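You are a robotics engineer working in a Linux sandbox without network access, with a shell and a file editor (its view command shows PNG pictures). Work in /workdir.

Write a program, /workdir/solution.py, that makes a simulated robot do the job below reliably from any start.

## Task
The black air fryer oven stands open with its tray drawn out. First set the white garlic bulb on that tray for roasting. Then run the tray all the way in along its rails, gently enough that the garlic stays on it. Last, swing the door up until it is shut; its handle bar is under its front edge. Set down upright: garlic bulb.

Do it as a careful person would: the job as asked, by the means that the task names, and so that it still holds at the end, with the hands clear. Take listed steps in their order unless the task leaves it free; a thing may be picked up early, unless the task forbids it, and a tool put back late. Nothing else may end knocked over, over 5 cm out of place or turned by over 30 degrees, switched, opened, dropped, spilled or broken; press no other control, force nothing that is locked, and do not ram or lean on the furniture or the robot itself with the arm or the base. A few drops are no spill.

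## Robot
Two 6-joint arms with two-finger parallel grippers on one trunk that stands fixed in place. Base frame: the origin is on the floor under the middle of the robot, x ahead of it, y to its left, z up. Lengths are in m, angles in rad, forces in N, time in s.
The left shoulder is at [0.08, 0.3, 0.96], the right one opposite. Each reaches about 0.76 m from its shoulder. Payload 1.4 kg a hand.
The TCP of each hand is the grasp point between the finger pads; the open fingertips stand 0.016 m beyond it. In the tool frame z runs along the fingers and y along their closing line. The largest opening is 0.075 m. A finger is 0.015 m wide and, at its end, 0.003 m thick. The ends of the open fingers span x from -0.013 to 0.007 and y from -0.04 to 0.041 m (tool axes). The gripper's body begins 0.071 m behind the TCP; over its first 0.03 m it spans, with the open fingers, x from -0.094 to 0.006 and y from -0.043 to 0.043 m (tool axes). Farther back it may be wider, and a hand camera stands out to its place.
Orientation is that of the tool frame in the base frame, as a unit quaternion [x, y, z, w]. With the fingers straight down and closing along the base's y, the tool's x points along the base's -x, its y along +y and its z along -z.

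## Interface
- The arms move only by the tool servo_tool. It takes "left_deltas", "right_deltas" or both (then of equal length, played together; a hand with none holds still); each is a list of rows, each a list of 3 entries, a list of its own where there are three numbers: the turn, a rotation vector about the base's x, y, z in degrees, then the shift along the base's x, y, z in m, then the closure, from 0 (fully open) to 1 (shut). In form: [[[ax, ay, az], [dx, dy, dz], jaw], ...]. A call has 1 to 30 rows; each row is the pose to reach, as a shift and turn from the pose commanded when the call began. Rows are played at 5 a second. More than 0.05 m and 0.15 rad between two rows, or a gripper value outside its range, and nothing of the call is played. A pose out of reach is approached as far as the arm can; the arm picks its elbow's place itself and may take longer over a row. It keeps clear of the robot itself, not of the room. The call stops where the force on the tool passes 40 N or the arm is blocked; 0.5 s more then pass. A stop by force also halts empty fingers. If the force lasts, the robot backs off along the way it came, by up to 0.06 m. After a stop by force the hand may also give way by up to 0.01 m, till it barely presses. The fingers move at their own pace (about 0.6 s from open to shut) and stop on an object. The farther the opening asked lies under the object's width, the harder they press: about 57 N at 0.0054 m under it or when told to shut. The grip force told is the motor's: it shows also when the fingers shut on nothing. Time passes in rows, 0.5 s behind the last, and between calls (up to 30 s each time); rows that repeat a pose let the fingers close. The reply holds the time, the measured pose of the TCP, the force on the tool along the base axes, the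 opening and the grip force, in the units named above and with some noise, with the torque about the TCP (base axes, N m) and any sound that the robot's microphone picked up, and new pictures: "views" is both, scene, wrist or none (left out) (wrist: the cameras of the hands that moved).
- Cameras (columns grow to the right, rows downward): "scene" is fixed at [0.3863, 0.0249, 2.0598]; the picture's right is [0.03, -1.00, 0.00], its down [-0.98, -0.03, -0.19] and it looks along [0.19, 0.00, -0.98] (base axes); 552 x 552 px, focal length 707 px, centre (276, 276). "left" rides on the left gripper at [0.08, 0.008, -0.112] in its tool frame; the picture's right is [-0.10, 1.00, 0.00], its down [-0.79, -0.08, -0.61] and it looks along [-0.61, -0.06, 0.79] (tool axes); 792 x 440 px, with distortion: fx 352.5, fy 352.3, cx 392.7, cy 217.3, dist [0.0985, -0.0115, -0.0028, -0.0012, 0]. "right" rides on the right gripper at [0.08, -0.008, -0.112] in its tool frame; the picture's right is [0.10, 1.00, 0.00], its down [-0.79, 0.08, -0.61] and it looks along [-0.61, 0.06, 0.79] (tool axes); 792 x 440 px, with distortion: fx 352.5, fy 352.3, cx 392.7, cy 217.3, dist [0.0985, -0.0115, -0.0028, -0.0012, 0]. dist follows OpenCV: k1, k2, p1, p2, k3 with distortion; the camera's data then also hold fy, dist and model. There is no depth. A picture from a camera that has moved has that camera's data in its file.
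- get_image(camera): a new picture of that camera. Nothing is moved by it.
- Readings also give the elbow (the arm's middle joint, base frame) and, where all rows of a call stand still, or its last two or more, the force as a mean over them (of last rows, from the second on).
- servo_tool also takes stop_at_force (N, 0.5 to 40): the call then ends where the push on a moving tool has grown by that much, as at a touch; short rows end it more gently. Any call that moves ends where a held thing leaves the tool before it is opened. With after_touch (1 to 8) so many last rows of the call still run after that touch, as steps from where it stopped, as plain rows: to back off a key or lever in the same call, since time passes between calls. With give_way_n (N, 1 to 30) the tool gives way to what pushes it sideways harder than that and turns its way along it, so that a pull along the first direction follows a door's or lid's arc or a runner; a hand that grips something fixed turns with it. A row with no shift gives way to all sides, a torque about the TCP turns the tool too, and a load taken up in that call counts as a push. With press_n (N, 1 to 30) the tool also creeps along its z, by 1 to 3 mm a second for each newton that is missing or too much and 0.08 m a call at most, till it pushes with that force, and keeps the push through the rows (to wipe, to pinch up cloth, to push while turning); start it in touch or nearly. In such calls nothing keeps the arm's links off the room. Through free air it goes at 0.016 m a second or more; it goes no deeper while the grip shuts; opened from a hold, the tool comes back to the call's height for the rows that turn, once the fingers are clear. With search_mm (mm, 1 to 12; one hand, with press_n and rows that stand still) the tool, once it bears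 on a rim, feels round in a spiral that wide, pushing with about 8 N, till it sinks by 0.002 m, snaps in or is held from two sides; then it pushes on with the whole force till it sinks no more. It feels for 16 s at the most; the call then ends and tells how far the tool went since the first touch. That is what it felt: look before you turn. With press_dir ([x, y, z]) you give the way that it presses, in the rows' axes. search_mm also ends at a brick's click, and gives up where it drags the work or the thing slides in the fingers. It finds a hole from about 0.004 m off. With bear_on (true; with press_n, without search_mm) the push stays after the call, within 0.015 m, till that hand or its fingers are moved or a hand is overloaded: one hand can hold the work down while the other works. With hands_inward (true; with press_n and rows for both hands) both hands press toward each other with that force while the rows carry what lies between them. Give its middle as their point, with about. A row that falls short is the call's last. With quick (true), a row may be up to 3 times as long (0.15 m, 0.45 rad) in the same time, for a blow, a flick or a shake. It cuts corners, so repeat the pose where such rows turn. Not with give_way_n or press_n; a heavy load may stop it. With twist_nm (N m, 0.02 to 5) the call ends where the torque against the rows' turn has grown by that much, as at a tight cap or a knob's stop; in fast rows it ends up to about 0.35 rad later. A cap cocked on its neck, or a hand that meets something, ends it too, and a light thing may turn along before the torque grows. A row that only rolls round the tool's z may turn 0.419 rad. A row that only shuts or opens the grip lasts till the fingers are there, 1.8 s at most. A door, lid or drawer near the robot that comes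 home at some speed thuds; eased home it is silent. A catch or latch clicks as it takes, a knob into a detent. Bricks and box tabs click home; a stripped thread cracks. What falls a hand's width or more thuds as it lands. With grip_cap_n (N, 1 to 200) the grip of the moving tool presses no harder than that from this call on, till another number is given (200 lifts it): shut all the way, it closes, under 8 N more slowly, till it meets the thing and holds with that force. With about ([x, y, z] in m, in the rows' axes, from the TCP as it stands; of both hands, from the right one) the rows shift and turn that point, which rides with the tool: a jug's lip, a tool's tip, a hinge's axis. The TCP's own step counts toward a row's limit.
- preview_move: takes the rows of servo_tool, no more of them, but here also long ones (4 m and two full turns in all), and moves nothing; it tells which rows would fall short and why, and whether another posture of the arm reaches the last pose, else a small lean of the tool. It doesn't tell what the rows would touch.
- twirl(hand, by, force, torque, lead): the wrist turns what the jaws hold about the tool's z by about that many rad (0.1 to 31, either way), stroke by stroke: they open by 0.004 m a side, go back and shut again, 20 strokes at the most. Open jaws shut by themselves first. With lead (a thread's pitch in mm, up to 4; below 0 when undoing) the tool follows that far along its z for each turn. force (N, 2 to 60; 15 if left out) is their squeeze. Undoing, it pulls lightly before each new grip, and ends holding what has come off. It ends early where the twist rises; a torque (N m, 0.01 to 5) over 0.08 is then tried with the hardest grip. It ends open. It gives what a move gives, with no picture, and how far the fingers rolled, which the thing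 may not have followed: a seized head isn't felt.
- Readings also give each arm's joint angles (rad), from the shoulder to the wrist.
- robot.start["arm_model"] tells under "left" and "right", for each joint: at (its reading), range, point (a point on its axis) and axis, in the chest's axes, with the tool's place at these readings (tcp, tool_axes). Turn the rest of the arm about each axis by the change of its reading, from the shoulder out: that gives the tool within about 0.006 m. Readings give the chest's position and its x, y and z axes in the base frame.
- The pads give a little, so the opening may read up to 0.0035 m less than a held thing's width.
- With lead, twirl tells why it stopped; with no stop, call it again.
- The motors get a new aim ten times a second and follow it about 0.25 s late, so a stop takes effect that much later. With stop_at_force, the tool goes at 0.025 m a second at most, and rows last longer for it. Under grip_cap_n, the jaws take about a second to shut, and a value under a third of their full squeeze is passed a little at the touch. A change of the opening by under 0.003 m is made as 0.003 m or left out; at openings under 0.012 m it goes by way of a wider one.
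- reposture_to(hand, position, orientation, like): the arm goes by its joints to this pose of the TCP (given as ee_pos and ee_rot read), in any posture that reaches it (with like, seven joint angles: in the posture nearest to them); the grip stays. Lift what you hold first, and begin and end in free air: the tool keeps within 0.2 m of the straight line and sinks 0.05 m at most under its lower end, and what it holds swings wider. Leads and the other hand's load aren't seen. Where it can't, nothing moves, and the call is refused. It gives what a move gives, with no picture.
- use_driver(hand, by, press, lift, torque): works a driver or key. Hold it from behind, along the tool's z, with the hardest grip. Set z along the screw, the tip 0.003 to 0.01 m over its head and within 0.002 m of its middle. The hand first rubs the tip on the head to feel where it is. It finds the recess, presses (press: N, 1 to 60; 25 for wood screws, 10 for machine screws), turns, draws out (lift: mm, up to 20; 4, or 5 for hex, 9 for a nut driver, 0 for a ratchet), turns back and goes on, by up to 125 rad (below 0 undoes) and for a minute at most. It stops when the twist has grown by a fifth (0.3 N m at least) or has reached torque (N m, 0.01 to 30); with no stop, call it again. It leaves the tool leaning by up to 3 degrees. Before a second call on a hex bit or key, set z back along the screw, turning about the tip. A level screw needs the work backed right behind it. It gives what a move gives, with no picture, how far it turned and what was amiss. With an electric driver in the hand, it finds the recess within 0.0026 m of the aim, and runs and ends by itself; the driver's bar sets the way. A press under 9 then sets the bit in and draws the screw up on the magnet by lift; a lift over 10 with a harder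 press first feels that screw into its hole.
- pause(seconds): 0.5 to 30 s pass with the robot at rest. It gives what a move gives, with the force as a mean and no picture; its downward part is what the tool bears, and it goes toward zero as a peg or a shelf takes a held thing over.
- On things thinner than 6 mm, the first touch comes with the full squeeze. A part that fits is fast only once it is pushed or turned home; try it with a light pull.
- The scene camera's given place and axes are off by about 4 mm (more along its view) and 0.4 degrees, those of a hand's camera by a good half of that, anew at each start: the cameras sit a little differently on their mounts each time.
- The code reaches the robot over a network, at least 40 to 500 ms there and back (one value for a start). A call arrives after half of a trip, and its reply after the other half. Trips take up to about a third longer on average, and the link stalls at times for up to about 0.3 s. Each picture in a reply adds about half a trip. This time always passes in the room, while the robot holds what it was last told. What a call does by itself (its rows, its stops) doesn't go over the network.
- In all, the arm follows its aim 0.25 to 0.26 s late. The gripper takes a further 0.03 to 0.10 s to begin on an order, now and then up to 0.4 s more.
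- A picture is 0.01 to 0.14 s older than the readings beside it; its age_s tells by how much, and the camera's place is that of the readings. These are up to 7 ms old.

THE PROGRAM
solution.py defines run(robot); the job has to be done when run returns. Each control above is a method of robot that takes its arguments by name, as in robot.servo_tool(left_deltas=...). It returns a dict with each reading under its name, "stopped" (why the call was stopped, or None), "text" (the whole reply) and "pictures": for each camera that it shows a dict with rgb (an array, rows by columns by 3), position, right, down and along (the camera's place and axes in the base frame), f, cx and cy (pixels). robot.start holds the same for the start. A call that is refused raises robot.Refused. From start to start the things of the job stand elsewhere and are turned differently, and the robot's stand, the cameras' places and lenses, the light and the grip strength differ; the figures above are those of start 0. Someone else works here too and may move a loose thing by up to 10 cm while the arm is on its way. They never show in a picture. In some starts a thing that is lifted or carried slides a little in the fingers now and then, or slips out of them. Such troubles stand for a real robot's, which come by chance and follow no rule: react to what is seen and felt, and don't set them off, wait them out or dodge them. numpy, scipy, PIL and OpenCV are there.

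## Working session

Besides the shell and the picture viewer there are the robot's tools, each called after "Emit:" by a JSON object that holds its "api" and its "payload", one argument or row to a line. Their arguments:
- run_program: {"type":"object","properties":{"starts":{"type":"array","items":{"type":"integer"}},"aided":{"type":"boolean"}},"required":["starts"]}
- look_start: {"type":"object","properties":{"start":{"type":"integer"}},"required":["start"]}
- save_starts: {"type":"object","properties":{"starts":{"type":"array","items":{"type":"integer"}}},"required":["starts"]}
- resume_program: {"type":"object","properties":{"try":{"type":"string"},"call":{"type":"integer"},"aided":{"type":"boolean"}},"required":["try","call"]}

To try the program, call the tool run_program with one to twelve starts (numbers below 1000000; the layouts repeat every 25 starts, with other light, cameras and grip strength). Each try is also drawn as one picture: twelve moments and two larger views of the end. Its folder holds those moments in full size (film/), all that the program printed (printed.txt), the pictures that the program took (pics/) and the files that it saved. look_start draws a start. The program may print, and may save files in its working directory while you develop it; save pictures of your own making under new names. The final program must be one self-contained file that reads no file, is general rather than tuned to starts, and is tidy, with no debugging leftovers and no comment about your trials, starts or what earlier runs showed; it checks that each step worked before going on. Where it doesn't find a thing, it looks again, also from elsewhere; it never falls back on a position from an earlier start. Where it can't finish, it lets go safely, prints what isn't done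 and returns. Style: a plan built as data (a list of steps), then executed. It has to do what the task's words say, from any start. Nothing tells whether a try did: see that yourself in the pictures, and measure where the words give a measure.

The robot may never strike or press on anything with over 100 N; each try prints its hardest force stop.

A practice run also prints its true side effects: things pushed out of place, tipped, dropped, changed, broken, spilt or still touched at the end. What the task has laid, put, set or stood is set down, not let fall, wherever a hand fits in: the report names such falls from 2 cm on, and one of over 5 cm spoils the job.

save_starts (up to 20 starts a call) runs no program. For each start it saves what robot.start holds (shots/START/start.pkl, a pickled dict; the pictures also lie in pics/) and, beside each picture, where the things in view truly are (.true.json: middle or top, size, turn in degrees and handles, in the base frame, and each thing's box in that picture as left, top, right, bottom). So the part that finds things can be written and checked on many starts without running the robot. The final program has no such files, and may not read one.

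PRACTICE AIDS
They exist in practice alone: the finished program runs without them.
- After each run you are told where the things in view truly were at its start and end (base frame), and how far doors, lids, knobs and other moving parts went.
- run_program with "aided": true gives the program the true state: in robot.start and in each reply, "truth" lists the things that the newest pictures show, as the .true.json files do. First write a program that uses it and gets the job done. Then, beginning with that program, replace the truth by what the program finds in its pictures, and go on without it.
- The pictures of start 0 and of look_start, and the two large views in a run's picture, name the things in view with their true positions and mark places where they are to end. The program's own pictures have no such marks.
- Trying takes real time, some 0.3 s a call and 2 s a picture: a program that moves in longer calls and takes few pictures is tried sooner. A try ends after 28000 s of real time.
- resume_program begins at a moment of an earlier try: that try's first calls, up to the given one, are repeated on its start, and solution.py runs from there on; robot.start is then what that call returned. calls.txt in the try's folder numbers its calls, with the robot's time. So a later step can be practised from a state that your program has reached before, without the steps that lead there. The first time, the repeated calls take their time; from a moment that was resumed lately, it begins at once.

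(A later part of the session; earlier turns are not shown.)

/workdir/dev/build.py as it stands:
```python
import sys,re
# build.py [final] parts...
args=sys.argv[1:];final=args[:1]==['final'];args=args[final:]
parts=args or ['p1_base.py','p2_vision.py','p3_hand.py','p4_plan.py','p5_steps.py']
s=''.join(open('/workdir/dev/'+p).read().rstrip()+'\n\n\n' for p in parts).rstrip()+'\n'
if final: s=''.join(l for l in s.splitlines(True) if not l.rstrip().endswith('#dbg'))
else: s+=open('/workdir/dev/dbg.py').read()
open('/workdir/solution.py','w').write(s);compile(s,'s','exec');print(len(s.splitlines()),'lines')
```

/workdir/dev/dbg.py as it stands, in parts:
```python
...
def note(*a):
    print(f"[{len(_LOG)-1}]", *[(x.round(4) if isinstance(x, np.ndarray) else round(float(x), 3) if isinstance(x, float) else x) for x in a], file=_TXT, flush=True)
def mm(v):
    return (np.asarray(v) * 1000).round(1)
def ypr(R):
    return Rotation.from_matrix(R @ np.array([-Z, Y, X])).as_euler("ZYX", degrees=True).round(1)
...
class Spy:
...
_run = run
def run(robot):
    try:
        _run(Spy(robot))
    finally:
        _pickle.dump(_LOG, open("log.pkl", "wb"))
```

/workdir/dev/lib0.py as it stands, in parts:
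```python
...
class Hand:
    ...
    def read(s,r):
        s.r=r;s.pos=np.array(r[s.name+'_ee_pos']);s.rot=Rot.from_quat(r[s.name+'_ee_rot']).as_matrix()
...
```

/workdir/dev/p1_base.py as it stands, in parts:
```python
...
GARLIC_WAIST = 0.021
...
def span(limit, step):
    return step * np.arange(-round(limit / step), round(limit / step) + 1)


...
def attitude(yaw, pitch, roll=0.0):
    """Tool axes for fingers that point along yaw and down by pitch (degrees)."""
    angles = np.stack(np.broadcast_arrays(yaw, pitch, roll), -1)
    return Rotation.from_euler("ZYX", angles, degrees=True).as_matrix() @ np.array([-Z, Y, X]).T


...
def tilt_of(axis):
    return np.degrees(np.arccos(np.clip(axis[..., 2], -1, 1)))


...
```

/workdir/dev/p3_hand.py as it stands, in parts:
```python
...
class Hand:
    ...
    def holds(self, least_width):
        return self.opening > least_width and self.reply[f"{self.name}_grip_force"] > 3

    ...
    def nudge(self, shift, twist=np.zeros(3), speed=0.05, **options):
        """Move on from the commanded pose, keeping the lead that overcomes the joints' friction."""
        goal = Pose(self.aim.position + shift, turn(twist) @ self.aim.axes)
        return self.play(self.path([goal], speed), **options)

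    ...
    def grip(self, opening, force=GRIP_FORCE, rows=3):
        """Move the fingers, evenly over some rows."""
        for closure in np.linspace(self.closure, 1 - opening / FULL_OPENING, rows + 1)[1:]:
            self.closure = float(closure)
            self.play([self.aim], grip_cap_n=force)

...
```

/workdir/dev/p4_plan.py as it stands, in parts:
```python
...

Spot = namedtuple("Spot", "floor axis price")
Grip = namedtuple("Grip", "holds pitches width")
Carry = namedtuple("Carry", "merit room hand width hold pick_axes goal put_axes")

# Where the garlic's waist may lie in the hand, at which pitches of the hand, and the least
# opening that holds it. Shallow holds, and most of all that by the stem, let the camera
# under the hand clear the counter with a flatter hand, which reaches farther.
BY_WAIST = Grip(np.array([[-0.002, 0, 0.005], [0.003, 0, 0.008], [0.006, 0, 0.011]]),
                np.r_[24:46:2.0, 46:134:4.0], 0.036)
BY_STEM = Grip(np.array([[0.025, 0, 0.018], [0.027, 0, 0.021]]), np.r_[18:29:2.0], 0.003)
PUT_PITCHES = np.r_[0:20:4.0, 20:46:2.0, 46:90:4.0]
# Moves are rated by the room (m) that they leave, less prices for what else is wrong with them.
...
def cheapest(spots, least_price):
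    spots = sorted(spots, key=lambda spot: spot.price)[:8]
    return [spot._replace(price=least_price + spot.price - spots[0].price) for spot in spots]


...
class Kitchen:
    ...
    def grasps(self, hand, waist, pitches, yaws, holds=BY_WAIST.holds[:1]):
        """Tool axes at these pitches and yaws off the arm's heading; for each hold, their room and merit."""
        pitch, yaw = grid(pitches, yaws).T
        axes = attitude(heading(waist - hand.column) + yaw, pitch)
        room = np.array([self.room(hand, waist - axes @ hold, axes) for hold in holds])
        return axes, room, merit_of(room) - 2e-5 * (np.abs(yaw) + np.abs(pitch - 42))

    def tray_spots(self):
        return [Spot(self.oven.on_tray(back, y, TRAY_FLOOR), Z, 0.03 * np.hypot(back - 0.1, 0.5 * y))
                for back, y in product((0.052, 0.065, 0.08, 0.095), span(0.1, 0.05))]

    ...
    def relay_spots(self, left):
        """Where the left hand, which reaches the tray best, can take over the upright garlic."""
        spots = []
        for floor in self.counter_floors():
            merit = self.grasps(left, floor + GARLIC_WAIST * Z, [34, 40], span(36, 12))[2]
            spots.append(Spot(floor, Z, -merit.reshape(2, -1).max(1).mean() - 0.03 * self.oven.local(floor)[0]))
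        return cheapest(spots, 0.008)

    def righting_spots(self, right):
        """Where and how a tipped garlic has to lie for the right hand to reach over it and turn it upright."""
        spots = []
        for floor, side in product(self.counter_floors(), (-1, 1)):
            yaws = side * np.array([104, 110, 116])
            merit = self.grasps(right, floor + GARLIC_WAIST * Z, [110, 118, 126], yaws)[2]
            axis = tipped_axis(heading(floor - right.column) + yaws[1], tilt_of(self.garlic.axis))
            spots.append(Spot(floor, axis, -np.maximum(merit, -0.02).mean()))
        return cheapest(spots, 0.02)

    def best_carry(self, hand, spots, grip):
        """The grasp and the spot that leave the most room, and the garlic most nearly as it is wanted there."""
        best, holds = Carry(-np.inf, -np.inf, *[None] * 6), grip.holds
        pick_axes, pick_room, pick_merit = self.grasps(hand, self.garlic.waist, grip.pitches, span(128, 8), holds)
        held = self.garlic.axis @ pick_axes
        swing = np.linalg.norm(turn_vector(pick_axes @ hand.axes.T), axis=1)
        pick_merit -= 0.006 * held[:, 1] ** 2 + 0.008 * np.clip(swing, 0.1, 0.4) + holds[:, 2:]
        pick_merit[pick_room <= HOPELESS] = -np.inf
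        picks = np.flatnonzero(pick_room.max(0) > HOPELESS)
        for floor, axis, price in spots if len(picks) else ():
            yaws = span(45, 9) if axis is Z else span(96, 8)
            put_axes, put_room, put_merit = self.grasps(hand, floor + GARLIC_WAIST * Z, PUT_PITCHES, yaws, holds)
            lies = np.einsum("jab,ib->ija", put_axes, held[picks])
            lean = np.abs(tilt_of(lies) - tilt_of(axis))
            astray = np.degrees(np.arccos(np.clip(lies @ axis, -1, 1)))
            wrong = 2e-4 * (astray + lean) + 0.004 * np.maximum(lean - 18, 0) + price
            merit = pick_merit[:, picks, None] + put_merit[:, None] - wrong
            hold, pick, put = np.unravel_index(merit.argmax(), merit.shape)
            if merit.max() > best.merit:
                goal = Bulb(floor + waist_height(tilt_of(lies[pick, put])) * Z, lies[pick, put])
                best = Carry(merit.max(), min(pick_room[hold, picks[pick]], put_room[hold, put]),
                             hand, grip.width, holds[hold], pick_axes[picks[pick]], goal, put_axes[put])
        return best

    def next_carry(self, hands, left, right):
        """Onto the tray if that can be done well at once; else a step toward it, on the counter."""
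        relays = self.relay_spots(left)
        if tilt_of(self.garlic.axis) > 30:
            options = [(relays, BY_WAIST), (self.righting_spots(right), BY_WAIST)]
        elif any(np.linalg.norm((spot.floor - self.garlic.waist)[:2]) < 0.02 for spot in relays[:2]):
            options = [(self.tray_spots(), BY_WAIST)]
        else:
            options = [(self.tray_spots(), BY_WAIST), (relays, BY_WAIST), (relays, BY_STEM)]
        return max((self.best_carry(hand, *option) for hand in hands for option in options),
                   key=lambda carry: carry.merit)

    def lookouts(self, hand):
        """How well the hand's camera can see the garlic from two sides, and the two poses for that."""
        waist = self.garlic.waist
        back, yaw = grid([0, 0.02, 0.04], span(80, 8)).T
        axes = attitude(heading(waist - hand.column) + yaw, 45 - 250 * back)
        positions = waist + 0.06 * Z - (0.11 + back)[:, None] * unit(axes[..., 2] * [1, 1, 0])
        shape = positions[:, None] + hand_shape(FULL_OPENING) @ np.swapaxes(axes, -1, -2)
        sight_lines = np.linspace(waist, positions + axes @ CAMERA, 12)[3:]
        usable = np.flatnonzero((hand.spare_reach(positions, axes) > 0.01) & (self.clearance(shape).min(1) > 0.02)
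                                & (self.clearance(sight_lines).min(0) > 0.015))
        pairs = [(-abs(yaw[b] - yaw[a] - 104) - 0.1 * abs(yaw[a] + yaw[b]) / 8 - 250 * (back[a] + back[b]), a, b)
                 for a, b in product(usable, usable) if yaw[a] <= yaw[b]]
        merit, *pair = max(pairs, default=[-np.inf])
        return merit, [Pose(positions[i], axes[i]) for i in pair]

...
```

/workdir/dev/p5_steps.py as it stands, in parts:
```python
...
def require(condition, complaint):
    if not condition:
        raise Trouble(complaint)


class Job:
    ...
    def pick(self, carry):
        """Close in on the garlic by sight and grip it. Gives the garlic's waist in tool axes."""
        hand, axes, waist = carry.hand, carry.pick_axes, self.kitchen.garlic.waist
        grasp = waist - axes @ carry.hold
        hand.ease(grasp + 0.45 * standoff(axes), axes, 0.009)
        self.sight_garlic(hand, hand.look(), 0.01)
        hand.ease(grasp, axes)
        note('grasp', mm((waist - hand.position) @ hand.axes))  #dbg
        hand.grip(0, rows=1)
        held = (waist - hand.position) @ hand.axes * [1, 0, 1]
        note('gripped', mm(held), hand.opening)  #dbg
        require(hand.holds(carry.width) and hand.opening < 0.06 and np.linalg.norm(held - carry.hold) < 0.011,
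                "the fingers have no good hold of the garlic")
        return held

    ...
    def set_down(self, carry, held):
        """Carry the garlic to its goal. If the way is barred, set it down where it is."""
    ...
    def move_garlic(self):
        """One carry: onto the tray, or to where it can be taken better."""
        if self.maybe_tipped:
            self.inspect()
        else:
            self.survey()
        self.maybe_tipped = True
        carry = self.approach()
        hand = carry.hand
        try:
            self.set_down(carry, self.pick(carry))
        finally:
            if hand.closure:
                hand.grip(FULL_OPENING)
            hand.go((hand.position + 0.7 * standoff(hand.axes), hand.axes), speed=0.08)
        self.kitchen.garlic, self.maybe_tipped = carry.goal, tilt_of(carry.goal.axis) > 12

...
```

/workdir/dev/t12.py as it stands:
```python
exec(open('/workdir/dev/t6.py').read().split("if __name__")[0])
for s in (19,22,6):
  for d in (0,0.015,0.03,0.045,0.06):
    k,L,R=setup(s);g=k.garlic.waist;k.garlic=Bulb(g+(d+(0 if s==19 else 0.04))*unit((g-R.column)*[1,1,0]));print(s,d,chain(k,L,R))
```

```bash
cd /workdir/runs; for s in 44 19; do grep -v '^    c' 018_start$s/notes.txt | grep -v "rough\|leaned\|lies\|push\| in \|swing\|sight" | head -62 | cut -c1-190; echo; done
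```

```text
[3] survey (array([765.5, 154.9, 914. ]), np.float64(-0.5)) [ 738.  -143.5  935. ] 0.69 [([0.745, -0.131, 0.943], 0)]
[3] carry right 0.009 -0.006 [ 5. 26. -0.] [25.  0. 18.] [-209. -270.   21.] [20.7 26.  -0. ] 0.0
[5] pick right tilt [0.2 3.  0.3] miss [ 4.6 17.1  2.3] off [  1.6 -17.3  -5.8] 0.606 [ 5.5 28.7  0.8] [([0.745, -0.131, 0.943], 0)]
[5] carry! right 0.009 -0.004 [ 5. 26. -0.] [25.  0. 18.] [-209. -270.   21.] [20.7 26.  -0. ] 0.0
[7] pick right tilt [0.2 3.  0.3] miss [-2.1  1.2  0.9] off [  3.7 -18.6  -6.7] 0.58 [ 5.3 25.9  0.4] [([0.745, -0.131, 0.943], 0)]
[9] grasp [25.2 -1.1 17.3]
[10] gripped [26.6 -0.  16.6] 0.028
[15] TROUBLE the garlic slipped from the fingers
[17] survey (array([765.5, 154.9, 914. ]), np.float64(-0.5)) [ 738.2 -141.3  935. ] 0.707 [([0.745, -0.129, 0.943], 0)]
[21] inspect right [-18, 37] 0.0 0.0 0.64 [([0.745, -0.129, 0.943], 0)]
[21] carry right 0.009 -0.007 [ 5.2 26.  -0. ] [25.  0. 18.] [-209. -270.   21.] [20.7 26.  -0. ] 0.0
[23] pick right tilt [-0.   3.   0.2] miss [ 0.7 -1.8  0.3] off [  3.  -16.2  -7.4] 0.587 [ 4.8 27.  -1.9] [([0.745, -0.129, 0.943], 0)]
[23] carry! right 0.009 -0.004 [ 5.2 26.  -0. ] [25.  0. 18.] [-209. -270.   21.] [20.7 26.  -0. ] 0.0
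[26] pick right tilt [-0.   3.   0.2] miss [ 0.2 -1.8 -0.9] off [  2.8 -14.5  -6.4] 0.555 [ 5.  25.9  0.1] [([0.745, -0.129, 0.943], 0)]
[28] grasp [25.5 -0.8 17.6]
[29] gripped [26.2 -0.  15.8] 0.029
[34] TROUBLE the garlic slipped from the fingers
[36] survey (array([765.5, 154.9, 914. ]), np.float64(-0.5)) [ 738.6 -142.5  935. ] 0.697 [([0.746, -0.13, 0.943], 0)]
[40] inspect right [-18, 37] 0.0 0.0 0.624 [([0.746, -0.13, 0.943], 0)]
[40] carry right 0.009 -0.007 [ 5.1 26.  -0. ] [25.  0. 18.] [-209. -270.   21.] [20.7 26.  -0. ] 0.0
[42] pick right tilt [0.  3.  0.3] miss [-0.7  1.6  0.3] off [  3.6 -16.   -7.1] 0.554 [ 4.3 26.9 -1.8] [([0.746, -0.13, 0.943], 0)]
[42] carry! right 0.009 -0.004 [ 5.1 26.  -0. ] [25.  0. 18.] [-209. -270.   21.] [20.7 26.  -0. ] 0.0
[45] pick right tilt [0.  3.  0.3] miss [ 1.3 -1.7 -0.8] off [  2.3 -14.4  -6.3] 0.555 [ 5.  25.3  0. ] [([0.746, -0.13, 0.943], 0)]
[47] grasp [25.2  0.  18. ]
[48] gripped [23.5  0.  16.7] 0.031
[53] TROUBLE the garlic slipped from the fingers
[55] survey (array([765.5, 154.9, 914. ]), np.float64(-0.5)) [ 739.  -144.5  935. ] 0.689 [([0.747, -0.132, 0.943], 0)]
[59] inspect right [-19, 36] 0.0 0.0 0.626 [([0.747, -0.132, 0.943], 0)]
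[59] carry right 0.009 -0.007 [ 4.9 26.   0. ] [25.  0. 18.] [-209. -270.   21.] [20.7 26.  -0. ] 0.0
[61] pick right tilt [-0.   2.9  0.4] miss [-1.1  2.4  1.1] off [  3.1 -16.6  -7.6] 0.536 [ 4.8 26.2 -1.7] [([0.747, -0.132, 0.943], 0)]
[61] carry! right 0.009 -0.004 [ 4.9 26.   0. ] [25.  0. 18.] [-209. -270.   21.] [20.7 26.  -0. ] 0.0
[64] pick right tilt [-0.   2.9  0.4] miss [-0.  -1.5 -0.9] off [  3.1 -15.   -6.8] 0.592 [ 4.5 26.3 -0. ] [([0.747, -0.132, 0.943], 0)]
[66] grasp [25.4 -0.8 18. ]
[67] gripped [22.8 -0.  17. ] 0.032
[72] TROUBLE the garlic slipped from the fingers
[74] survey (array([765.5, 154.9, 914. ]), np.float64(-0.5)) [ 735.6 -128.4  935. ] 0.696 [([0.744, -0.116, 0.943], 0)]
[78] inspect right [-17, 38] 0.0 0.0 0.632 [([0.744, -0.116, 0.943], 0)]
[78] carry right 0.009 -0.007 [ 6.3 26.  -0. ] [25.  0. 18.] [-209. -270.   21.] [20.7 26.  -0. ] 0.0
[80] pick right tilt [-0.   2.9  0.5] miss [0.3 2.2 1.5] off [  2.7 -17.1  -8.5] 0.594 [ 6.4 26.8 -1.9] [([0.744, -0.116, 0.943], 0)]
[80] carry! right 0.009 -0.004 [ 6.3 26.  -0. ] [25.  0. 18.] [-209. -270.   21.] [20.7 26.  -0. ] 0.0
[83] pick right tilt [-0.   2.9  0.5] miss [ 0.2 -1.8 -1.6] off [  2.5 -15.3  -6.9] 0.554 [ 6.  25.9  0.1] [([0.744, -0.116, 0.943], 0)]
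[85] grasp [26.  -1.1 17. ]
[86] gripped [26.7 -0.  15.3] 0.028
[89] down [-0.8  2.3 13.5] [1.6 2.8 0.2] 0.028
[90] down [-1.6  2.1 10.6] [ 2.4  3.  -0.9] 0.028
[91] down [-1.4  1.9  7.1] [ 2.2  3.2 -1.4] 0.028
[92] down [1.8 2.4 8.7] [0. 0. 0.] 0.013
[93] down [ 4.6  4.  13.5] [0. 0. 0.] 0.0
[97] TROUBLE the garlic slipped from the fingers
[99] survey (array([765.5, 154.9, 914. ]), np.float64(-0.5)) [ 557.7 -113.4  935. ] 0.699 [([0.564, -0.101, 0.943], 0)]
[103] inspect right [-35, 52] 0.0 0.0 0.627 [([0.564, -0.101, 0.943], 0)]
[103] carry left 0.014 0.018 [-15.7  34.    0. ] [-2.  0.  5.] [-83.   0. 100.] [-13.1  34.   -0. ] 0.0
[106] pick left tilt [-2.1  0.3 -0.2] miss [ 9.9 10.8  3.9] off [-9.3 -6.6 -2.4] 0.608 [-17.4  33.9  -3. ] [([0.564, -0.101, 0.943], 0)]
[106] carry! left 0.014 0.02 [-15.7  34.    0. ] [-2.  0.  5.] [-83.  50. 100.] [-8.6 34.   0. ] 0.0
[109] pick left tilt [-2.1  0.3 -0.2] miss [ 0.9  2.  -0.1] off [-10.2  -8.6  -2.4] 0.606 [-15.7  33.5   0.1] [([0.564, -0.101, 0.943], 0)]
[111] grasp [ 0.  -0.6  4.5]
[112] gripped [ 0.3 -0.   4.5] 0.044
[115] down [ 1.9 -0.9 -0.7] [2.5 1.3 4.2] 0.044
[116] down [ 4.5 -1.3 -2.7] [-0.1  1.7  2.2] 0.044
[117] down [ 6.1 -1.6 -2.5] [-1.7  2.1 -2. ] 0.044
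[118] down [ 6.5 -1.6 -2.7] [-2.1  2.1 -5.8] 0.044
[119] down [ 8.2 -1.4 -3. ] [-3.8  1.9 -9.5] 0.044

[3] survey (array([762.5, 172. , 914. ]), np.float64(0.0)) [ 732.9 -128.7  935. ] 0.672 [([0.745, -0.131, 0.943], 0)]
[3] carry right 0.009 -0.006 [ 6.3 26.  -0. ] [25.  0. 18.] [-189. -270.   21.] [21.5 26.   0. ] 0.0
[5] pick right tilt [0.3 2.8 1. ] miss [6.2 5.6 5.6] off [-0.6 -5.3 -8.7] 0.606 [ 7.4 28.5  1.1] [([0.745, -0.131, 0.943], 0)]
[5] carry! right 0.009 -0.004 [ 6.3 26.  -0. ] [25.  0. 18.] [-189. -270.   21.] [21.5 26.   0. ] 0.0
[7] pick right tilt [0.3 2.8 1. ] miss [ 0.7 -2.4  0.6] off [-1.3 -2.9 -9.3] 0.601 [ 6.6 26.2 -0.1] [([0.745, -0.131, 0.943], 0)]
[11] grasp [13.5  0.7 12.3]
[12] gripped [13.3  0.  12.3] 0.039
[16] TROUBLE the fingers have no good hold of the garlic
[18] survey (array([762.5, 172. , 914. ]), np.float64(0.0)) [ 733.8 -130.1  935. ] 0.677 [([0.745, -0.132, 0.943], 0)]
[22] inspect right [-17, 38] 0.0 0.0 0.631 [([0.745, -0.132, 0.943], 0)]
[22] carry right 0.009 -0.007 [ 6.1 26.  -0. ] [25.  0. 18.] [-189. -270.   21.] [21.5 26.   0. ] 0.0
[24] pick right tilt [0.3 2.9 1.2] miss [-2.2  3.1  0.1] off [ 0.9 -5.5 -9.9] 0.583 [ 6.8 26.9 -1.7] [([0.745, -0.132, 0.943], 0)]
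[24] carry! right 0.009 -0.005 [ 6.1 26.  -0. ] [25.  0. 18.] [-189. -270.   21.] [21.5 26.   0. ] 0.0
[27] pick right tilt [0.3 2.9 1.2] miss [ 0.7 -1.9 -1.4] off [ 0.3 -3.6 -8.5] 0.536 [ 6.  25.8  0. ] [([0.745, -0.132, 0.943], 0)]
[29] grasp [25.7 -0.6 18.7]
[30] gripped [23.6  0.  16.1] 0.029
[35] TROUBLE the garlic slipped from the fingers
[37] survey (array([762.5, 172. , 914. ]), np.float64(0.0)) [ 733.7 -131.   935. ] 0.679 [([0.746, -0.133, 0.943], 0)]
[41] inspect right [-17, 38] 0.0 0.0 0.615 [([0.746, -0.133, 0.943], 0)]
[41] carry right 0.008 -0.008 [ 6.1 26.  -0. ] [25.  0. 18.] [-189. -270.   21.] [21.5 26.   0. ] 0.0
[43] pick right tilt [0.2 2.9 1.1] miss [5.  2.4 0.1] off [-4.7 -6.1 -8.9] 0.449 [ 6.1 25.6 -1.4] [([0.746, -0.133, 0.943], 0)]
[43] carry! right 0.008 -0.005 [ 6.1 26.  -0. ] [25.  0. 18.] [-189. -270.   21.] [21.5 26.   0. ] 0.0
[46] pick right tilt [0.2 2.9 1.1] miss [ 1.8 11.   3.3] off [ -6.6 -17.1 -12.2] 0.109 [ 6.1 25.9  0.4] [([0.718, -0.201, 0.943], 0)]
[47] TROUBLE the garlic is not where it was
[49] survey (array([762.5, 172. , 914. ]), np.float64(0.0)) [ 706.1 -198.7  935. ] 0.689 [([0.718, -0.201, 0.943], 0)]
[53] inspect right [-23, 24] 0.0 0.0 0.614 [([0.718, -0.201, 0.943], 0)]
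[53] carry right 0.011 0.01 [16.9 38.  -0. ] [-2.  0.  5.] [-189. -270.   21.] [21.5 38.  -0. ] 0.0
[55] pick right tilt [1.5 3.  0.9] miss [ 0.   0.1 -1.3] off [-4.4 -9.  -7.4] 0.548 [17.1 37.8  0.1] [([0.718, -0.201, 0.943], 0)]
[55] carry! right 0.011 0.011 [16.9 38.  -0. ] [-2.  0.  5.] [-189. -270.   21.] [21.5 38.  -0. ] 0.0
[58] pick right tilt [1.5 3.  0.9] miss [-0.4 -0.   0. ] off [-4.  -9.  -7.5] 0.541 [16.6 37.3 -0.3] [([0.718, -0.201, 0.943], 0)]
[60] grasp [-2.  -0.8  4.1]
[61] gripped [-3.4 -0.   2.6] 0.05
[64] down [-1.2 -0.6 12.2] [ 1.6  3.2 -9.5] 0.05
[65] down [-0.8 -0.8  9.9] [  1.3   3.4 -11.2] 0.05
[66] down [-0.9 -0.5  7.8] [  1.4   3.1 -13.1] 0.05
[67] down [ 0.1 -0.2  7.1] [  0.4   2.7 -16.4] 0.05
[74] survey (array([762.5, 172. , 914. ]), np.float64(0.0)) [573.4 -98.8 935. ] 0.698 [([0.585, -0.101, 0.943], 0)]
[74] carry left 0.014 0.019 [-5.8 32.   0. ] [-2.  0.  5.] [-68.   0. 100.] [-20.4  32.    0. ] 0.0
[76] pick left tilt [-2.   0.6 -0.1] miss [13.7 -2.7  3.3] off [-12.6   6.7  -2.2] 0.623 [-7.7 32.7 -2.1] [([0.585, -0.101, 0.943], 0)]
[76] carry! left 0.014 0.019 [-13.8  32.    0. ] [-2.  0.  5.] [-83.   50.  100.4] [-7.2 34.   0. ] 2.0
[78] pick left tilt [-2.   0.6 -0.1] miss [ 1.4  1.5 -0.3] off [-14.    5.2  -2. ] 0.607 [-13.6  31.6  -0.1] [([0.585, -0.101, 0.943], 0)]
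[80] grasp [-3.4 -0.8  4.9]
[81] gripped [-0.8  0.   3.8] 0.049
[84] down [ 2.3  0.2 -2.4] [1.5 1.7 4.6] 0.049
[85] down [ 3.5 -0.1 -2.9] [0.3 2.  1.1] 0.049
[86] down [ 5.8 -0.1 -3.3] [-2.   2.1 -2.5] 0.049
[87] down [ 6.6  0.  -3.7] [-2.8  2.  -6.2] 0.049
[94] survey (array([762.5, 172. , 914. ]), np.float64(0.0)) [ 687.6  224.6 1014. ] 0.642 [([0.698, 0.222, 1.023], 0)]
[98] inspect left [-38, 25] 0.0 0.0 0.589 [([0.698, 0.222, 1.023], 0)]
[118] inside [-2.5 -0.8  0.2] 0.604 [([0.867, 0.222, 1.023], 0)] [0.0]
[132] bar 8.0 0.014 [-247.    -6.7   18.2]
  HEARD ['heard: click']
[147] door [0.5 0.1 2.5] 0.697 [0.0]
```

```bash
cd /workdir/dev; python3 - <<'E'
s=open('p4_plan.py').read()
old=s[s.index("Spot = namedtuple"):s.index("PUT_PITCHES =")]
new='''Spot = namedtuple("Spot", "floor axis price")
Grip = namedtuple("Grip", "holds pitches width force")
Carry = namedtuple("Carry", "merit room hand grip hold pick_axes goal put_axes")

# Where the garlic's waist may lie in the hand, at which pitches of the hand, the least opening
# that holds it, and the squeeze. Shallow holds let the camera under the hand clear the counter
# with a flatter hand, which reaches farther. The tapering top gives hold enough only for dragging.
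BY_WAIST = Grip(np.array([[-0.002, 0, 0.005], [0.003, 0, 0.008], [0.006, 0, 0.011]]),
                np.r_[24:46:2.0, 46:134:4.0], 0.036, 20)
BY_TOP = Grip(np.array([[0.025, 0, 0.018], [0.029, 0, 0.021]]), np.r_[16:29:2.0], 0.008, 6)
'''
s=s.replace(old,new)
s=s.replace("hand, grip.width, holds[hold]","hand, grip, holds[hold]")
old=s[s.index("    def next_carry"):s.index("    def lookouts")]
new='''    def next_carry(self, hands, left, right):
        """Onto the tray if that can be done well at once; else a step toward it, on the counter."""
        def best(spots, grip=BY_WAIST):
            return max((self.best_carry(hand, spots, grip) for hand in hands), key=lambda carry: carry.merit)

        relays = self.relay_spots(left)
        if tilt_of(self.garlic.axis) > 30:
            carries = [best(relays), best(self.righting_spots(right))]
        else:
            carries = [best(self.tray_spots())]
            if all(np.linalg.norm((spot.floor - self.garlic.waist)[:2]) > 0.02 for spot in relays[:2]):
                carries.append(best(relays))
            if max(carry.room for carry in carries) < 0.002:
                carries.append(best(self.nearer_spots(right), BY_TOP))
        return max(carries, key=lambda carry: carry.merit)

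'''
s=s.replace(old,new)
s=s.replace('''    def righting_spots(self, right):''','''    def nearer_spots(self, right):
        """Where a garlic that stands too far off to be lifted may be dragged to."""
        floors = self.garlic.waist - GARLIC_WAIST * Z - 0.05 * attitude(span(60, 15), 0)[..., 2]
        merits = [self.grasps(right, floor + GARLIC_WAIST * Z, [30, 34, 38], span(24, 8))[2].max() for floor in floors]
        return cheapest([Spot(floor, Z, -merit) for floor, merit in zip(floors, merits)], 0.005)

    def righting_spots(self, right):''')
open('p4_plan.py','w').write(s)
s=open('p5_steps.py').read()
s=s.replace("carry.width","carry.grip.width")
s=s.replace('''        hand.grip(0, rows=1)
        held =''','''        hand.grip(0, carry.grip.force, rows=1)
        held =''')
s=s.replace('''        require(hand.holds(carry.grip.width) and hand.opening < 0.06 and np.linalg.norm(held - carry.hold) < 0.011,
''','''        require(hand.holds(carry.grip.width) and hand.opening < 0.06 and np.linalg.norm(held - carry.hold) < 0.011,
''')
s=s.replace('''            self.set_down(carry, self.pick(carry))
''','''            held = self.pick(carry)
            if carry.grip is BY_TOP:
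                hand.nudge(carry.goal.waist - self.kitchen.garlic.waist, speed=0.03)
                note('dragged', mm(hand.position + hand.axes @ held - carry.goal.waist), hand.opening, ypr(hand.axes))  #dbg
            else:
                self.set_down(carry, held)
''')
s=s.replace("self.maybe_tipped = carry.goal, tilt_of(carry.goal.axis) > 12","self.maybe_tipped = carry.goal, carry.grip is BY_TOP or tilt_of(carry.goal.axis) > 12")
open('p5_steps.py','w').write(s)
E
python3 t12.py; python3 build.py
```

```text
19 0  | r 9 [6, 24] h21>[-78, -301][15, 26] t2 | r 12 [15, 38] h5>[-209, -270][22, 38] t0 | l 14 [-14, 34] h5>[-83, 50][-7, 34] t0 1s
19 0.015  | r 4 [6, 22] h21>[-62, -310][14, 26] t4 | r 7 [14, 36] h5>[-209, -270][22, 36] t0 | l 14 [-14, 34] h5>[-83, 50][-7, 34] t0 1s
19 0.03  | r -1 [6, 20] h21>[-47, -281][16, 26] t6 | r 5 [16, 32] h11>[-209, -270][22, 32] t0 | l 14 [-14, 34] h5>[-83, 50][-7, 34] t0 1s
19 0.045  | r -6 [14, 18] h21>[-33, -303][5, 24] t6 0s
19 0.06  | r -11 [14, 16] h21>[-18, -274][16, 22] t6 0s
22 0  | r 5 [-6, 32] h11>[-209, -270][22, 32] t0 | l 14 [-14, 34] h5>[-83, 50][-7, 34] t0 1s
22 0.015  | r 7 [-6, 26] h18>[-54, -420][4, 28] t2 | r 12 [4, 38] h5>[-209, -270][22, 38] t0 | l 14 [-14, 34] h5>[-83, 50][-7, 34] t0 1s
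22 0.03  | r 4 [-6, 22] h21>[-46, -444][2, 26] t4 | r 11 [2, 36] h8>[-209, -270][22, 36] t0 | l 14 [-14, 34] h5>[-83, 50][-7, 34] t0 1s
22 0.045  | r -1 [-6, 20] h21>[-24, -419][4, 26] t6 | r 6 [4, 32] h11>[-209, -270][22, 32] t0 | l 14 [-14, 34] h5>[-83, 50][-7, 34] t0 1s
22 0.06  | r -7 [-6, 20] h18>[-16, -443][-7, 26] t6 0s
6 0  | r 4 [11, 32] h11>[-229, -270][17, 32] t0 | l 14 [-19, 32] h5>[-96, 50][-12, 34] t2 1s
6 0.015  | r 9 [11, 24] h21>[-66, -287][12, 26] t2 | r 12 [12, 38] h5>[-229, -270][17, 38] t0 | l 14 [-19, 32] h5>[-96, 50][-12, 34] t2 2s
6 0.03  | r 4 [11, 22] h21>[-50, -297][11, 26] t4 | r 7 [11, 36] h5>[-229, -270][17, 36] t0 | l 14 [-19, 32] h5>[-96, 50][-12, 34] t2 1s
6 0.045  | r -1 [11, 20] h21>[-35, -294][11, 26] t6 | r 6 [11, 32] h11>[-229, -270][17, 32] t0 | l 14 [-19, 32] h5>[-96, 50][-12, 34] t2 1s
6 0.06  | r -6 [11, 18] h21>[-20, -291][11, 24] t6 0s
1285 lines
```

Emit:
{"api": "run_program", "payload": {
  "starts": [44,19],
  "aided": true
}}

```text
start 44: the program ran to its end; ended at 277 s after 127 calls; force stops 0; side effects: none; picture: runs/019_start44/film.png
truly, at the start (base frame, m): garlic bulb middle [0.745, -0.131, 0.943], turned -63.0 degrees; air fryer oven tray top [0.745, 0.17, 0.993], turned -90.0 degrees; air fryer oven tray middle [0.745, 0.17, 0.993], slid to 0.17 (shut 0.0, open 0.17); air fryer oven door middle [0.642, 0.17, 0.948], turned to 81.8 degrees (shut 0.0, open 88.0); fruit tartlet middle [0.53, 0.4, 0.933]; hulled strawberry middle [0.625, -0.198, 0.932], turned -180.0 degrees; snack tray middle [0.585, 0.43, 0.925], turned -176.0 degrees; fruit tartlet middle [0.55, 0.5, 0.933]; fruit tartlet middle [0.6, 0.43, 0.933]; fruit tartlet middle [0.63, 0.351, 0.932]; fruit tartlet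 middle [0.63, 0.51, 0.933]; can drawer middle [0.744, -0.11, 0.746], slid to 0.0 (shut 0.0, open 0.432)
truly, at the end (base frame, m): air fryer oven door middle [0.769, 0.17, 1.066], turned to 0.0 degrees (shut 0.0, open 88.0); fruit tartlet middle [0.53, 0.4, 0.933]; snack tray middle [0.585, 0.43, 0.925], turned -176.0 degrees; hulled strawberry middle [0.625, -0.198, 0.932], turned -180.0 degrees; fruit tartlet middle [0.6, 0.43, 0.933]; fruit tartlet middle [0.63, 0.35, 0.933]; fruit tartlet middle [0.55, 0.5, 0.933]; fruit tartlet middle [0.63, 0.51, 0.933]
truly, parts that move: air fryer oven tray slides from 0 (shut) to 170 (open) mm: 170 at the start, -0 to 170 on the way, 0 at the end; air fryer oven door turns from 0 (shut) to 88 (open) degrees: 81.8 at the start, -0 to 81.9 on the way, 0 at the end; can drawer slides from 0 (shut) to 432 (open) mm: 0 at the start, 0 to 0 on the way, 0 at the end; air fryer oven dial turns from 0 (shut) to 270 (open) degrees: 0 at the start, 0 to 0 on the way, 0 at the end; utensil top drawer slides from 0 (shut) to 432 (open) mm: 0 at the start, 0 to 0 on the way, 0 at the end
Trying to set the garlic upright on the tray: the garlic is not where it was.
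Trying to set the garlic upright on the tray: the garlic slipped from the fingers.
Done.

start 19: the program ran to its end; ended at 221 s after 117 calls; force stops 0; side effects: none; picture: runs/019_start19/film.png
truly, at the start (base frame, m): garlic bulb middle [0.745, -0.131, 0.943], turned -63.0 degrees; air fryer oven tray top [0.745, 0.17, 0.993], turned -90.0 degrees; air fryer oven tray middle [0.745, 0.17, 0.993], slid to 0.17 (shut 0.0, open 0.17); air fryer oven door middle [0.642, 0.17, 0.948], turned to 81.8 degrees (shut 0.0, open 88.0); fruit tartlet middle [0.53, 0.4, 0.933]; hulled strawberry middle [0.625, -0.198, 0.932], turned -180.0 degrees; snack tray middle [0.585, 0.43, 0.925], turned -176.0 degrees; fruit tartlet middle [0.55, 0.5, 0.933]; fruit tartlet middle [0.6, 0.43, 0.933]; fruit tartlet middle [0.63, 0.351, 0.932]; fruit tartlet middle [0.63, 0.51, 0.933]; can drawer middle [0.744, -0.11, 0.746], slid to 0.0 (shut 0.0, open 0.432)
truly, at the end (base frame, m): air fryer oven door middle [0.769, 0.17, 1.066], turned to 0.0 degrees (shut 0.0, open 88.0); fruit tartlet middle [0.53, 0.4, 0.933]; snack tray middle [0.585, 0.43, 0.925], turned -176.0 degrees; hulled strawberry middle [0.625, -0.198, 0.932], turned -180.0 degrees; fruit tartlet middle [0.63, 0.35, 0.933]; fruit tartlet middle [0.6, 0.43, 0.933]; fruit tartlet middle [0.55, 0.5, 0.933]; fruit tartlet middle [0.63, 0.51, 0.933]
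truly, parts that move: air fryer oven tray slides from 0 (shut) to 170 (open) mm: 170 at the start, -0 to 170 on the way, 0 at the end; air fryer oven door turns from 0 (shut) to 88 (open) degrees: 81.8 at the start, -0 to 81.9 on the way, 0 at the end; can drawer slides from 0 (shut) to 432 (open) mm: 0 at the start, 0 to 0 on the way, 0 at the end; air fryer oven dial turns from 0 (shut) to 270 (open) degrees: 0 at the start, 0 to 0 on the way, 0 at the end; utensil top drawer slides from 0 (shut) to 432 (open) mm: 0 at the start, 0 to 0 on the way, 0 at the end
Done.
```

```bash
cd /workdir/runs; for s in 44 19; do grep -v '^    c' 019_start$s/notes.txt | grep -v "rough\|leaned\|lies\|push\| in \|swing\|sight\|down" | head -32 | cut -c1-190; echo; done
```

```text
[3] survey (array([765.5, 154.9, 914. ]), np.float64(-0.5)) [ 738.  -143.5  935. ] 0.69 [([0.745, -0.131, 0.943], 0)]
[3] carry right 0.009 -0.004 [ 5. 26. -0.] [25.  0. 18.] [ -73.3 -286.1   21.4] [15.1 28.   0. ] 2.0
[5] pick right tilt [0.2 3.  0.1] miss [ -5.3 -15.3  10.6] off [ 11.6  15.  -14.1] 0.09 [ 5.4 28.6  1.1] [([0.693, -0.053, 0.943], 0)]
[5] TROUBLE the garlic is not where it was
[7] survey (array([765.5, 154.9, 914. ]), np.float64(-0.5)) [686.  -65.8 935. ] 0.701 [([0.693, -0.053, 0.943], 0)]
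[11] inspect right [4, 60] 0.0 0.0 0.616 [([0.693, -0.053, 0.943], 0)]
[11] carry right 0.007 0.004 [36.5 38.   0. ] [-2.  0.  5.] [-209. -270.   21.] [20.7 38.  -0. ] 0.0
[13] pick right tilt [ 0.5  3.4 -0. ] miss [ 8.5 19.5  2.1] off [ -1.4 -20.6  -6.1] 0.588 [36.6 39.5  0.1] [([0.693, -0.053, 0.943], 0)]
[13] carry! right 0.006 0.004 [28.5 36.   0. ] [-2.  0.  5.] [-209. -270.   21.] [20.7 36.  -0. ] 0.0
[16] pick right tilt [ 0.5  3.4 -0. ] miss [-2.9 -0.1  0.7] off [  1.5 -20.5  -6.8] 0.578 [27.9 35.7 -0.9] [([0.693, -0.053, 0.943], 0)]
[18] grasp [-0.3  0.2  6.3]
[19] gripped [-2.8 -0.   5.1] 0.051
[35] survey (array([765.5, 154.9, 914. ]), np.float64(-0.5)) [ 559.5 -110.   935. ] 0.693 [([0.566, -0.098, 0.943], 0)]
[35] carry left 0.014 0.019 [-15.4  36.   -0. ] [-2.  0.  5.] [-83.  50. 100.] [-8.6 36.  -0. ] 0.0
[37] pick left tilt [-2.2  0.5 -0.2] miss [ 9.3 10.5  3.3] off [-8.3 -6.1 -2. ] 0.609 [-17.5  35.8  -3.5] [([0.566, -0.098, 0.943], 0)]
[37] carry! left 0.014 0.02 [-15.4  34.    0. ] [-2.  0.  5.] [-83.  50. 100.] [-8.6 34.   0. ] 0.0
[40] pick left tilt [-2.2  0.5 -0.2] miss [ 2.4  2.  -0.3] off [-10.7  -8.1  -1.7] 0.589 [-15.2  33.9   0.3] [([0.566, -0.098, 0.943], 0)]
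[42] grasp [ 0.4 -0.5  3.8]
[43] gripped [1.4 0.  2.5] 0.045
[48] TROUBLE the garlic slipped from the fingers
[50] survey (array([765.5, 154.9, 914. ]), np.float64(-0.5)) [ 570.4 -109.5  935. ] 0.69 [([0.577, -0.097, 0.943], 0)]
[54] inspect right [-27, 52] 0.0 0.0 0.617 [([0.577, -0.097, 0.943], 0)]
[54] carry left 0.014 0.018 [-14.7  34.   -0. ] [-2.  0.  5.] [-83.  50. 100.] [-8.6 34.   0. ] 0.0
[57] pick left tilt [-2.2  0.4 -0.2] miss [-4.4 -0.5  0.8] off [-6.5 -7.5 -2.4] 0.616 [-14.9  34.   -0.3] [([0.577, -0.097, 0.943], 0)]
[57] carry! left 0.014 0.02 [-14.7  34.   -0. ] [-2.  0.  5.] [-83.  50. 100.] [-8.6 34.   0. ] 0.0
[59] pick left tilt [-2.2  0.4 -0.2] miss [ 3.3  1.2 -0.2] off [-9.9 -8.7 -2.1] 0.607 [-14.2  34.7   0.4] [([0.577, -0.097, 0.943], 0)]
[61] grasp [-3.  -0.5  5. ]
[62] gripped [-2.8 -0.   4.9] 0.044
[75] survey (array([765.5, 154.9, 914. ]), np.float64(-0.5)) [ 693.1  206.7 1014. ] 0.714 [([0.699, 0.219, 1.023], 0)]
[79] inspect left [-40, 23] 0.0 0.0 0.595 [([0.699, 0.219, 1.023], 0)]
[99] inside [14.3 -3.8 -2.1] 0.543 [([0.868, 0.219, 1.023], 0)] [0.0]
[111] bar 6.8 0.014 [-246.1   -5.6   16. ]

[3] survey (array([762.5, 172. , 914. ]), np.float64(0.0)) [ 733.  -128.7  935. ] 0.673 [([0.745, -0.131, 0.943], 0)]
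[3] carry right 0.003 -0.015 [ 6.3 32.   0. ] [ 6.  0. 11.] [-189. -270.   21.] [21.5 32.  -0. ] 0.0
[5] pick right tilt [0.6 2.9 0.8] miss [5.6 5.1 5.5] off [ 0.3 -5.5 -8.7] 0.623 [ 7.8 34.1  1.7] [([0.745, -0.131, 0.943], 0)]
[5] carry! right 0.009 -0.002 [ 6.3 26.   0. ] [25.  0. 18.] [ -79.5 -300.7   21.4] [15.4 28.   0. ] 2.0
[7] pick right tilt [0.6 2.9 0.8] miss [ 1.1 -1.6  0.3] off [-0.8 -4.  -9. ] 0.589 [ 6.7 26.9  0.2] [([0.745, -0.131, 0.943], 0)]
[9] grasp [24.2  1.5 17. ]
[10] gripped [24.1  0.  17. ] 0.028
[11] dragged [ 7.5 -5.3 -0.4] 0.028 [ 6.  24.3 -0.6]
[17] survey (array([762.5, 172. , 914. ]), np.float64(0.0)) [ 693.2 -135.9  935. ] 0.693 [([0.705, -0.138, 0.943], 0)]
[21] inspect right [-25, 22] 0.0 0.0 0.64 [([0.705, -0.138, 0.943], 0)]
[21] carry right 0.011 0.011 [22.5 38.   0. ] [-2.  0.  5.] [-189. -270.   21.] [21.5 38.  -0. ] 0.0
[23] pick right tilt [1.1 3.2 0.7] miss [ 2.1  2.9 -2.2] off [-2.4 -7.9 -7.1] 0.598 [22.4 38.5 -0.2] [([0.705, -0.138, 0.943], 0)]
[23] carry! right 0.011 0.011 [22.5 38.   0. ] [-2.  0.  5.] [-189. -270.   21.] [21.5 38.  -0. ] 0.0
[26] pick right tilt [1.1 3.2 0.7] miss [-0.2  0.9  0.9] off [-2.2 -8.8 -7.9] 0.618 [22.8 37.7 -0.3] [([0.705, -0.138, 0.943], 0)]
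[28] grasp [-2.4 -0.2  5.9]
[29] gripped [-1.4 -0.   6.1] 0.05
[45] survey (array([762.5, 172. , 914. ]), np.float64(0.0)) [577.4 -94.2 935. ] 0.696 [([0.589, -0.097, 0.943], 0)]
[45] carry left 0.014 0.019 [-5.3 32.   0. ] [-2.  0.  5.] [-68.   0. 100.] [-20.4  32.    0. ] 0.0
[47] pick left tilt [-1.9  0.6 -0.1] miss [13.  -2.4  2.7] off [-11.9   6.3  -1.7] 0.623 [-7.2 32.3 -2.3] [([0.589, -0.097, 0.943], 0)]
[47] carry! left 0.014 0.019 [-13.3  32.    0. ] [-2.  0.  5.] [-83.   50.  100.4] [-7.2 34.   0. ] 2.0
[50] pick left tilt [-1.9  0.6 -0.1] miss [ 2.5  1.2 -0.3] off [-14.4   5.2  -1.4] 0.58 [-12.8  31.6   0.2] [([0.589, -0.097, 0.943], 0)]
[52] grasp [-1.2  0.   4. ]
[53] gripped [-1.1  0.   3.9] 0.048
[66] survey (array([762.5, 172. , 914. ]), np.float64(0.0)) [ 684.8  224.1 1014. ] 0.641 [([0.695, 0.221, 1.023], 0)]
[70] inspect left [-38, 25] 0.0 0.0 0.591 [([0.695, 0.221, 1.023], 0)]
[90] inside [ 9.6 -0.  -0.7] 0.593 [([0.865, 0.221, 1.023], 0)] [0.0]
[102] bar 5.0 0.014 [-244.5   -7.5   15.3]
  HEARD ['heard: click']
[116] door [-0.6  1.1  0.6] 0.711 [0.0]
```

```bash
cd /workdir/dev; sed -i 's/if max(carry.room for carry in carries) < 0.002:/if max(carry.room for carry in carries) < 0.004:/' p4_plan.py; python3 - <<'E'
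s=open('dbg.py').read()
s=s.replace('''def run(robot):
    try:
        _run(Spy(robot))''','''def run(robot):
    try:
        spy = Spy(robot)
        if robot.start["time"] > 0:
            note("resumed", list(robot.start), list(robot.start["pictures"]))
            spy.start = dict(robot.start, pictures={n: robot.get_image(camera=n)["pictures"][n] for n in ("left", "right")})
        _run(spy)''')
open('dbg.py','w').write(s)
E
python3 build.py
```

```text
1289 lines
```

Emit:
{"api": "resume_program", "payload": {
  "try": "017_start44",
  "call": 9,
  "aided": true
}}

```text
start 44: the program ran to its end; ended at 473 s after 163 calls; force stops 0; side effects: strawberry was pushed out of place; picture: runs/020_start44/film.png
truly, at the start (base frame, m): garlic bulb middle [0.745, -0.131, 0.943], turned -63.0 degrees; air fryer oven tray top [0.745, 0.17, 0.993], turned -90.0 degrees; air fryer oven tray middle [0.745, 0.17, 0.993], slid to 0.17 (shut 0.0, open 0.17); air fryer oven door middle [0.642, 0.17, 0.948], turned to 81.8 degrees (shut 0.0, open 88.0); fruit tartlet middle [0.53, 0.4, 0.933]; hulled strawberry middle [0.625, -0.198, 0.932], turned -180.0 degrees; snack tray middle [0.585, 0.43, 0.925], turned -176.0 degrees; fruit tartlet middle [0.55, 0.5, 0.933]; fruit tartlet middle [0.6, 0.43, 0.933]; fruit tartlet middle [0.63, 0.351, 0.932]; fruit tartlet middle [0.63, 0.51, 0.933]; can drawer middle [0.744, -0.11, 0.746], slid to 0.0 (shut 0.0, open 0.432)
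truly, at the end (base frame, m): garlic bulb middle [0.802, -0.162, 0.943], turned -59.0 degrees; air fryer oven tray top [0.745, 0.17, 0.993], turned -90.0 degrees; air fryer oven tray middle [0.745, 0.17, 0.993], slid to 0.17 (shut 0.0, open 0.17); air fryer oven door middle [0.642, 0.17, 0.948], turned to 81.8 degrees (shut 0.0, open 88.0); fruit tartlet middle [0.53, 0.4, 0.933]; hulled strawberry middle [0.615, -0.233, 0.932], turned -149.0 degrees; snack tray middle [0.585, 0.43, 0.925], turned -176.0 degrees; fruit tartlet middle [0.63, 0.351, 0.932]; fruit tartlet middle [0.6, 0.43, 0.933]; fruit tartlet middle [0.55, 0.5, 0.933]; fruit tartlet middle [0.63, 0.51, 0.933]
truly, parts that move: air fryer oven tray slides from 0 (shut) to 170 (open) mm: 170 at the start, 170 to 170 on the way, 170 at the end; air fryer oven door turns from 0 (shut) to 88 (open) degrees: 81.8 at the start, 81.8 to 81.8 on the way, 81.8 at the end; can drawer slides from 0 (shut) to 432 (open) mm: 0 at the start, 0 to 0 on the way, 0 at the end
Trying to set the garlic upright on the tray: the fingers have no good hold of the garlic.
Trying to set the garlic upright on the tray: the fingers have no good hold of the garlic.
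Trying to set the garlic upright on the tray: the garlic is not where it was.
Trying to set the garlic upright on the tray: the garlic is not where it was.
Trying to set the garlic upright on the tray: the fingers have no good hold of the garlic.
Trying to set the garlic upright on the tray: the fingers have no good hold of the garlic.
Trying to set the garlic upright on the tray: the garlic is not where it was.
Trying to set the garlic upright on the tray: the garlic is not where it was.
Trying to set the garlic upright on the tray: the garlic is not where it was.
Trying to set the garlic upright on the tray: the garlic is not where it was.
Trying to set the garlic upright on the tray: the garlic is not where it was.
Trying to set the garlic upright on the tray: the garlic is not where it was.
Trying to set the garlic upright on the tray: the garlic is not where it was.
Trying to set the garlic upright on the tray: the garlic is not where it was.
Not done: set the garlic upright on the tray; run the tray all the way in; swing the door shut
```

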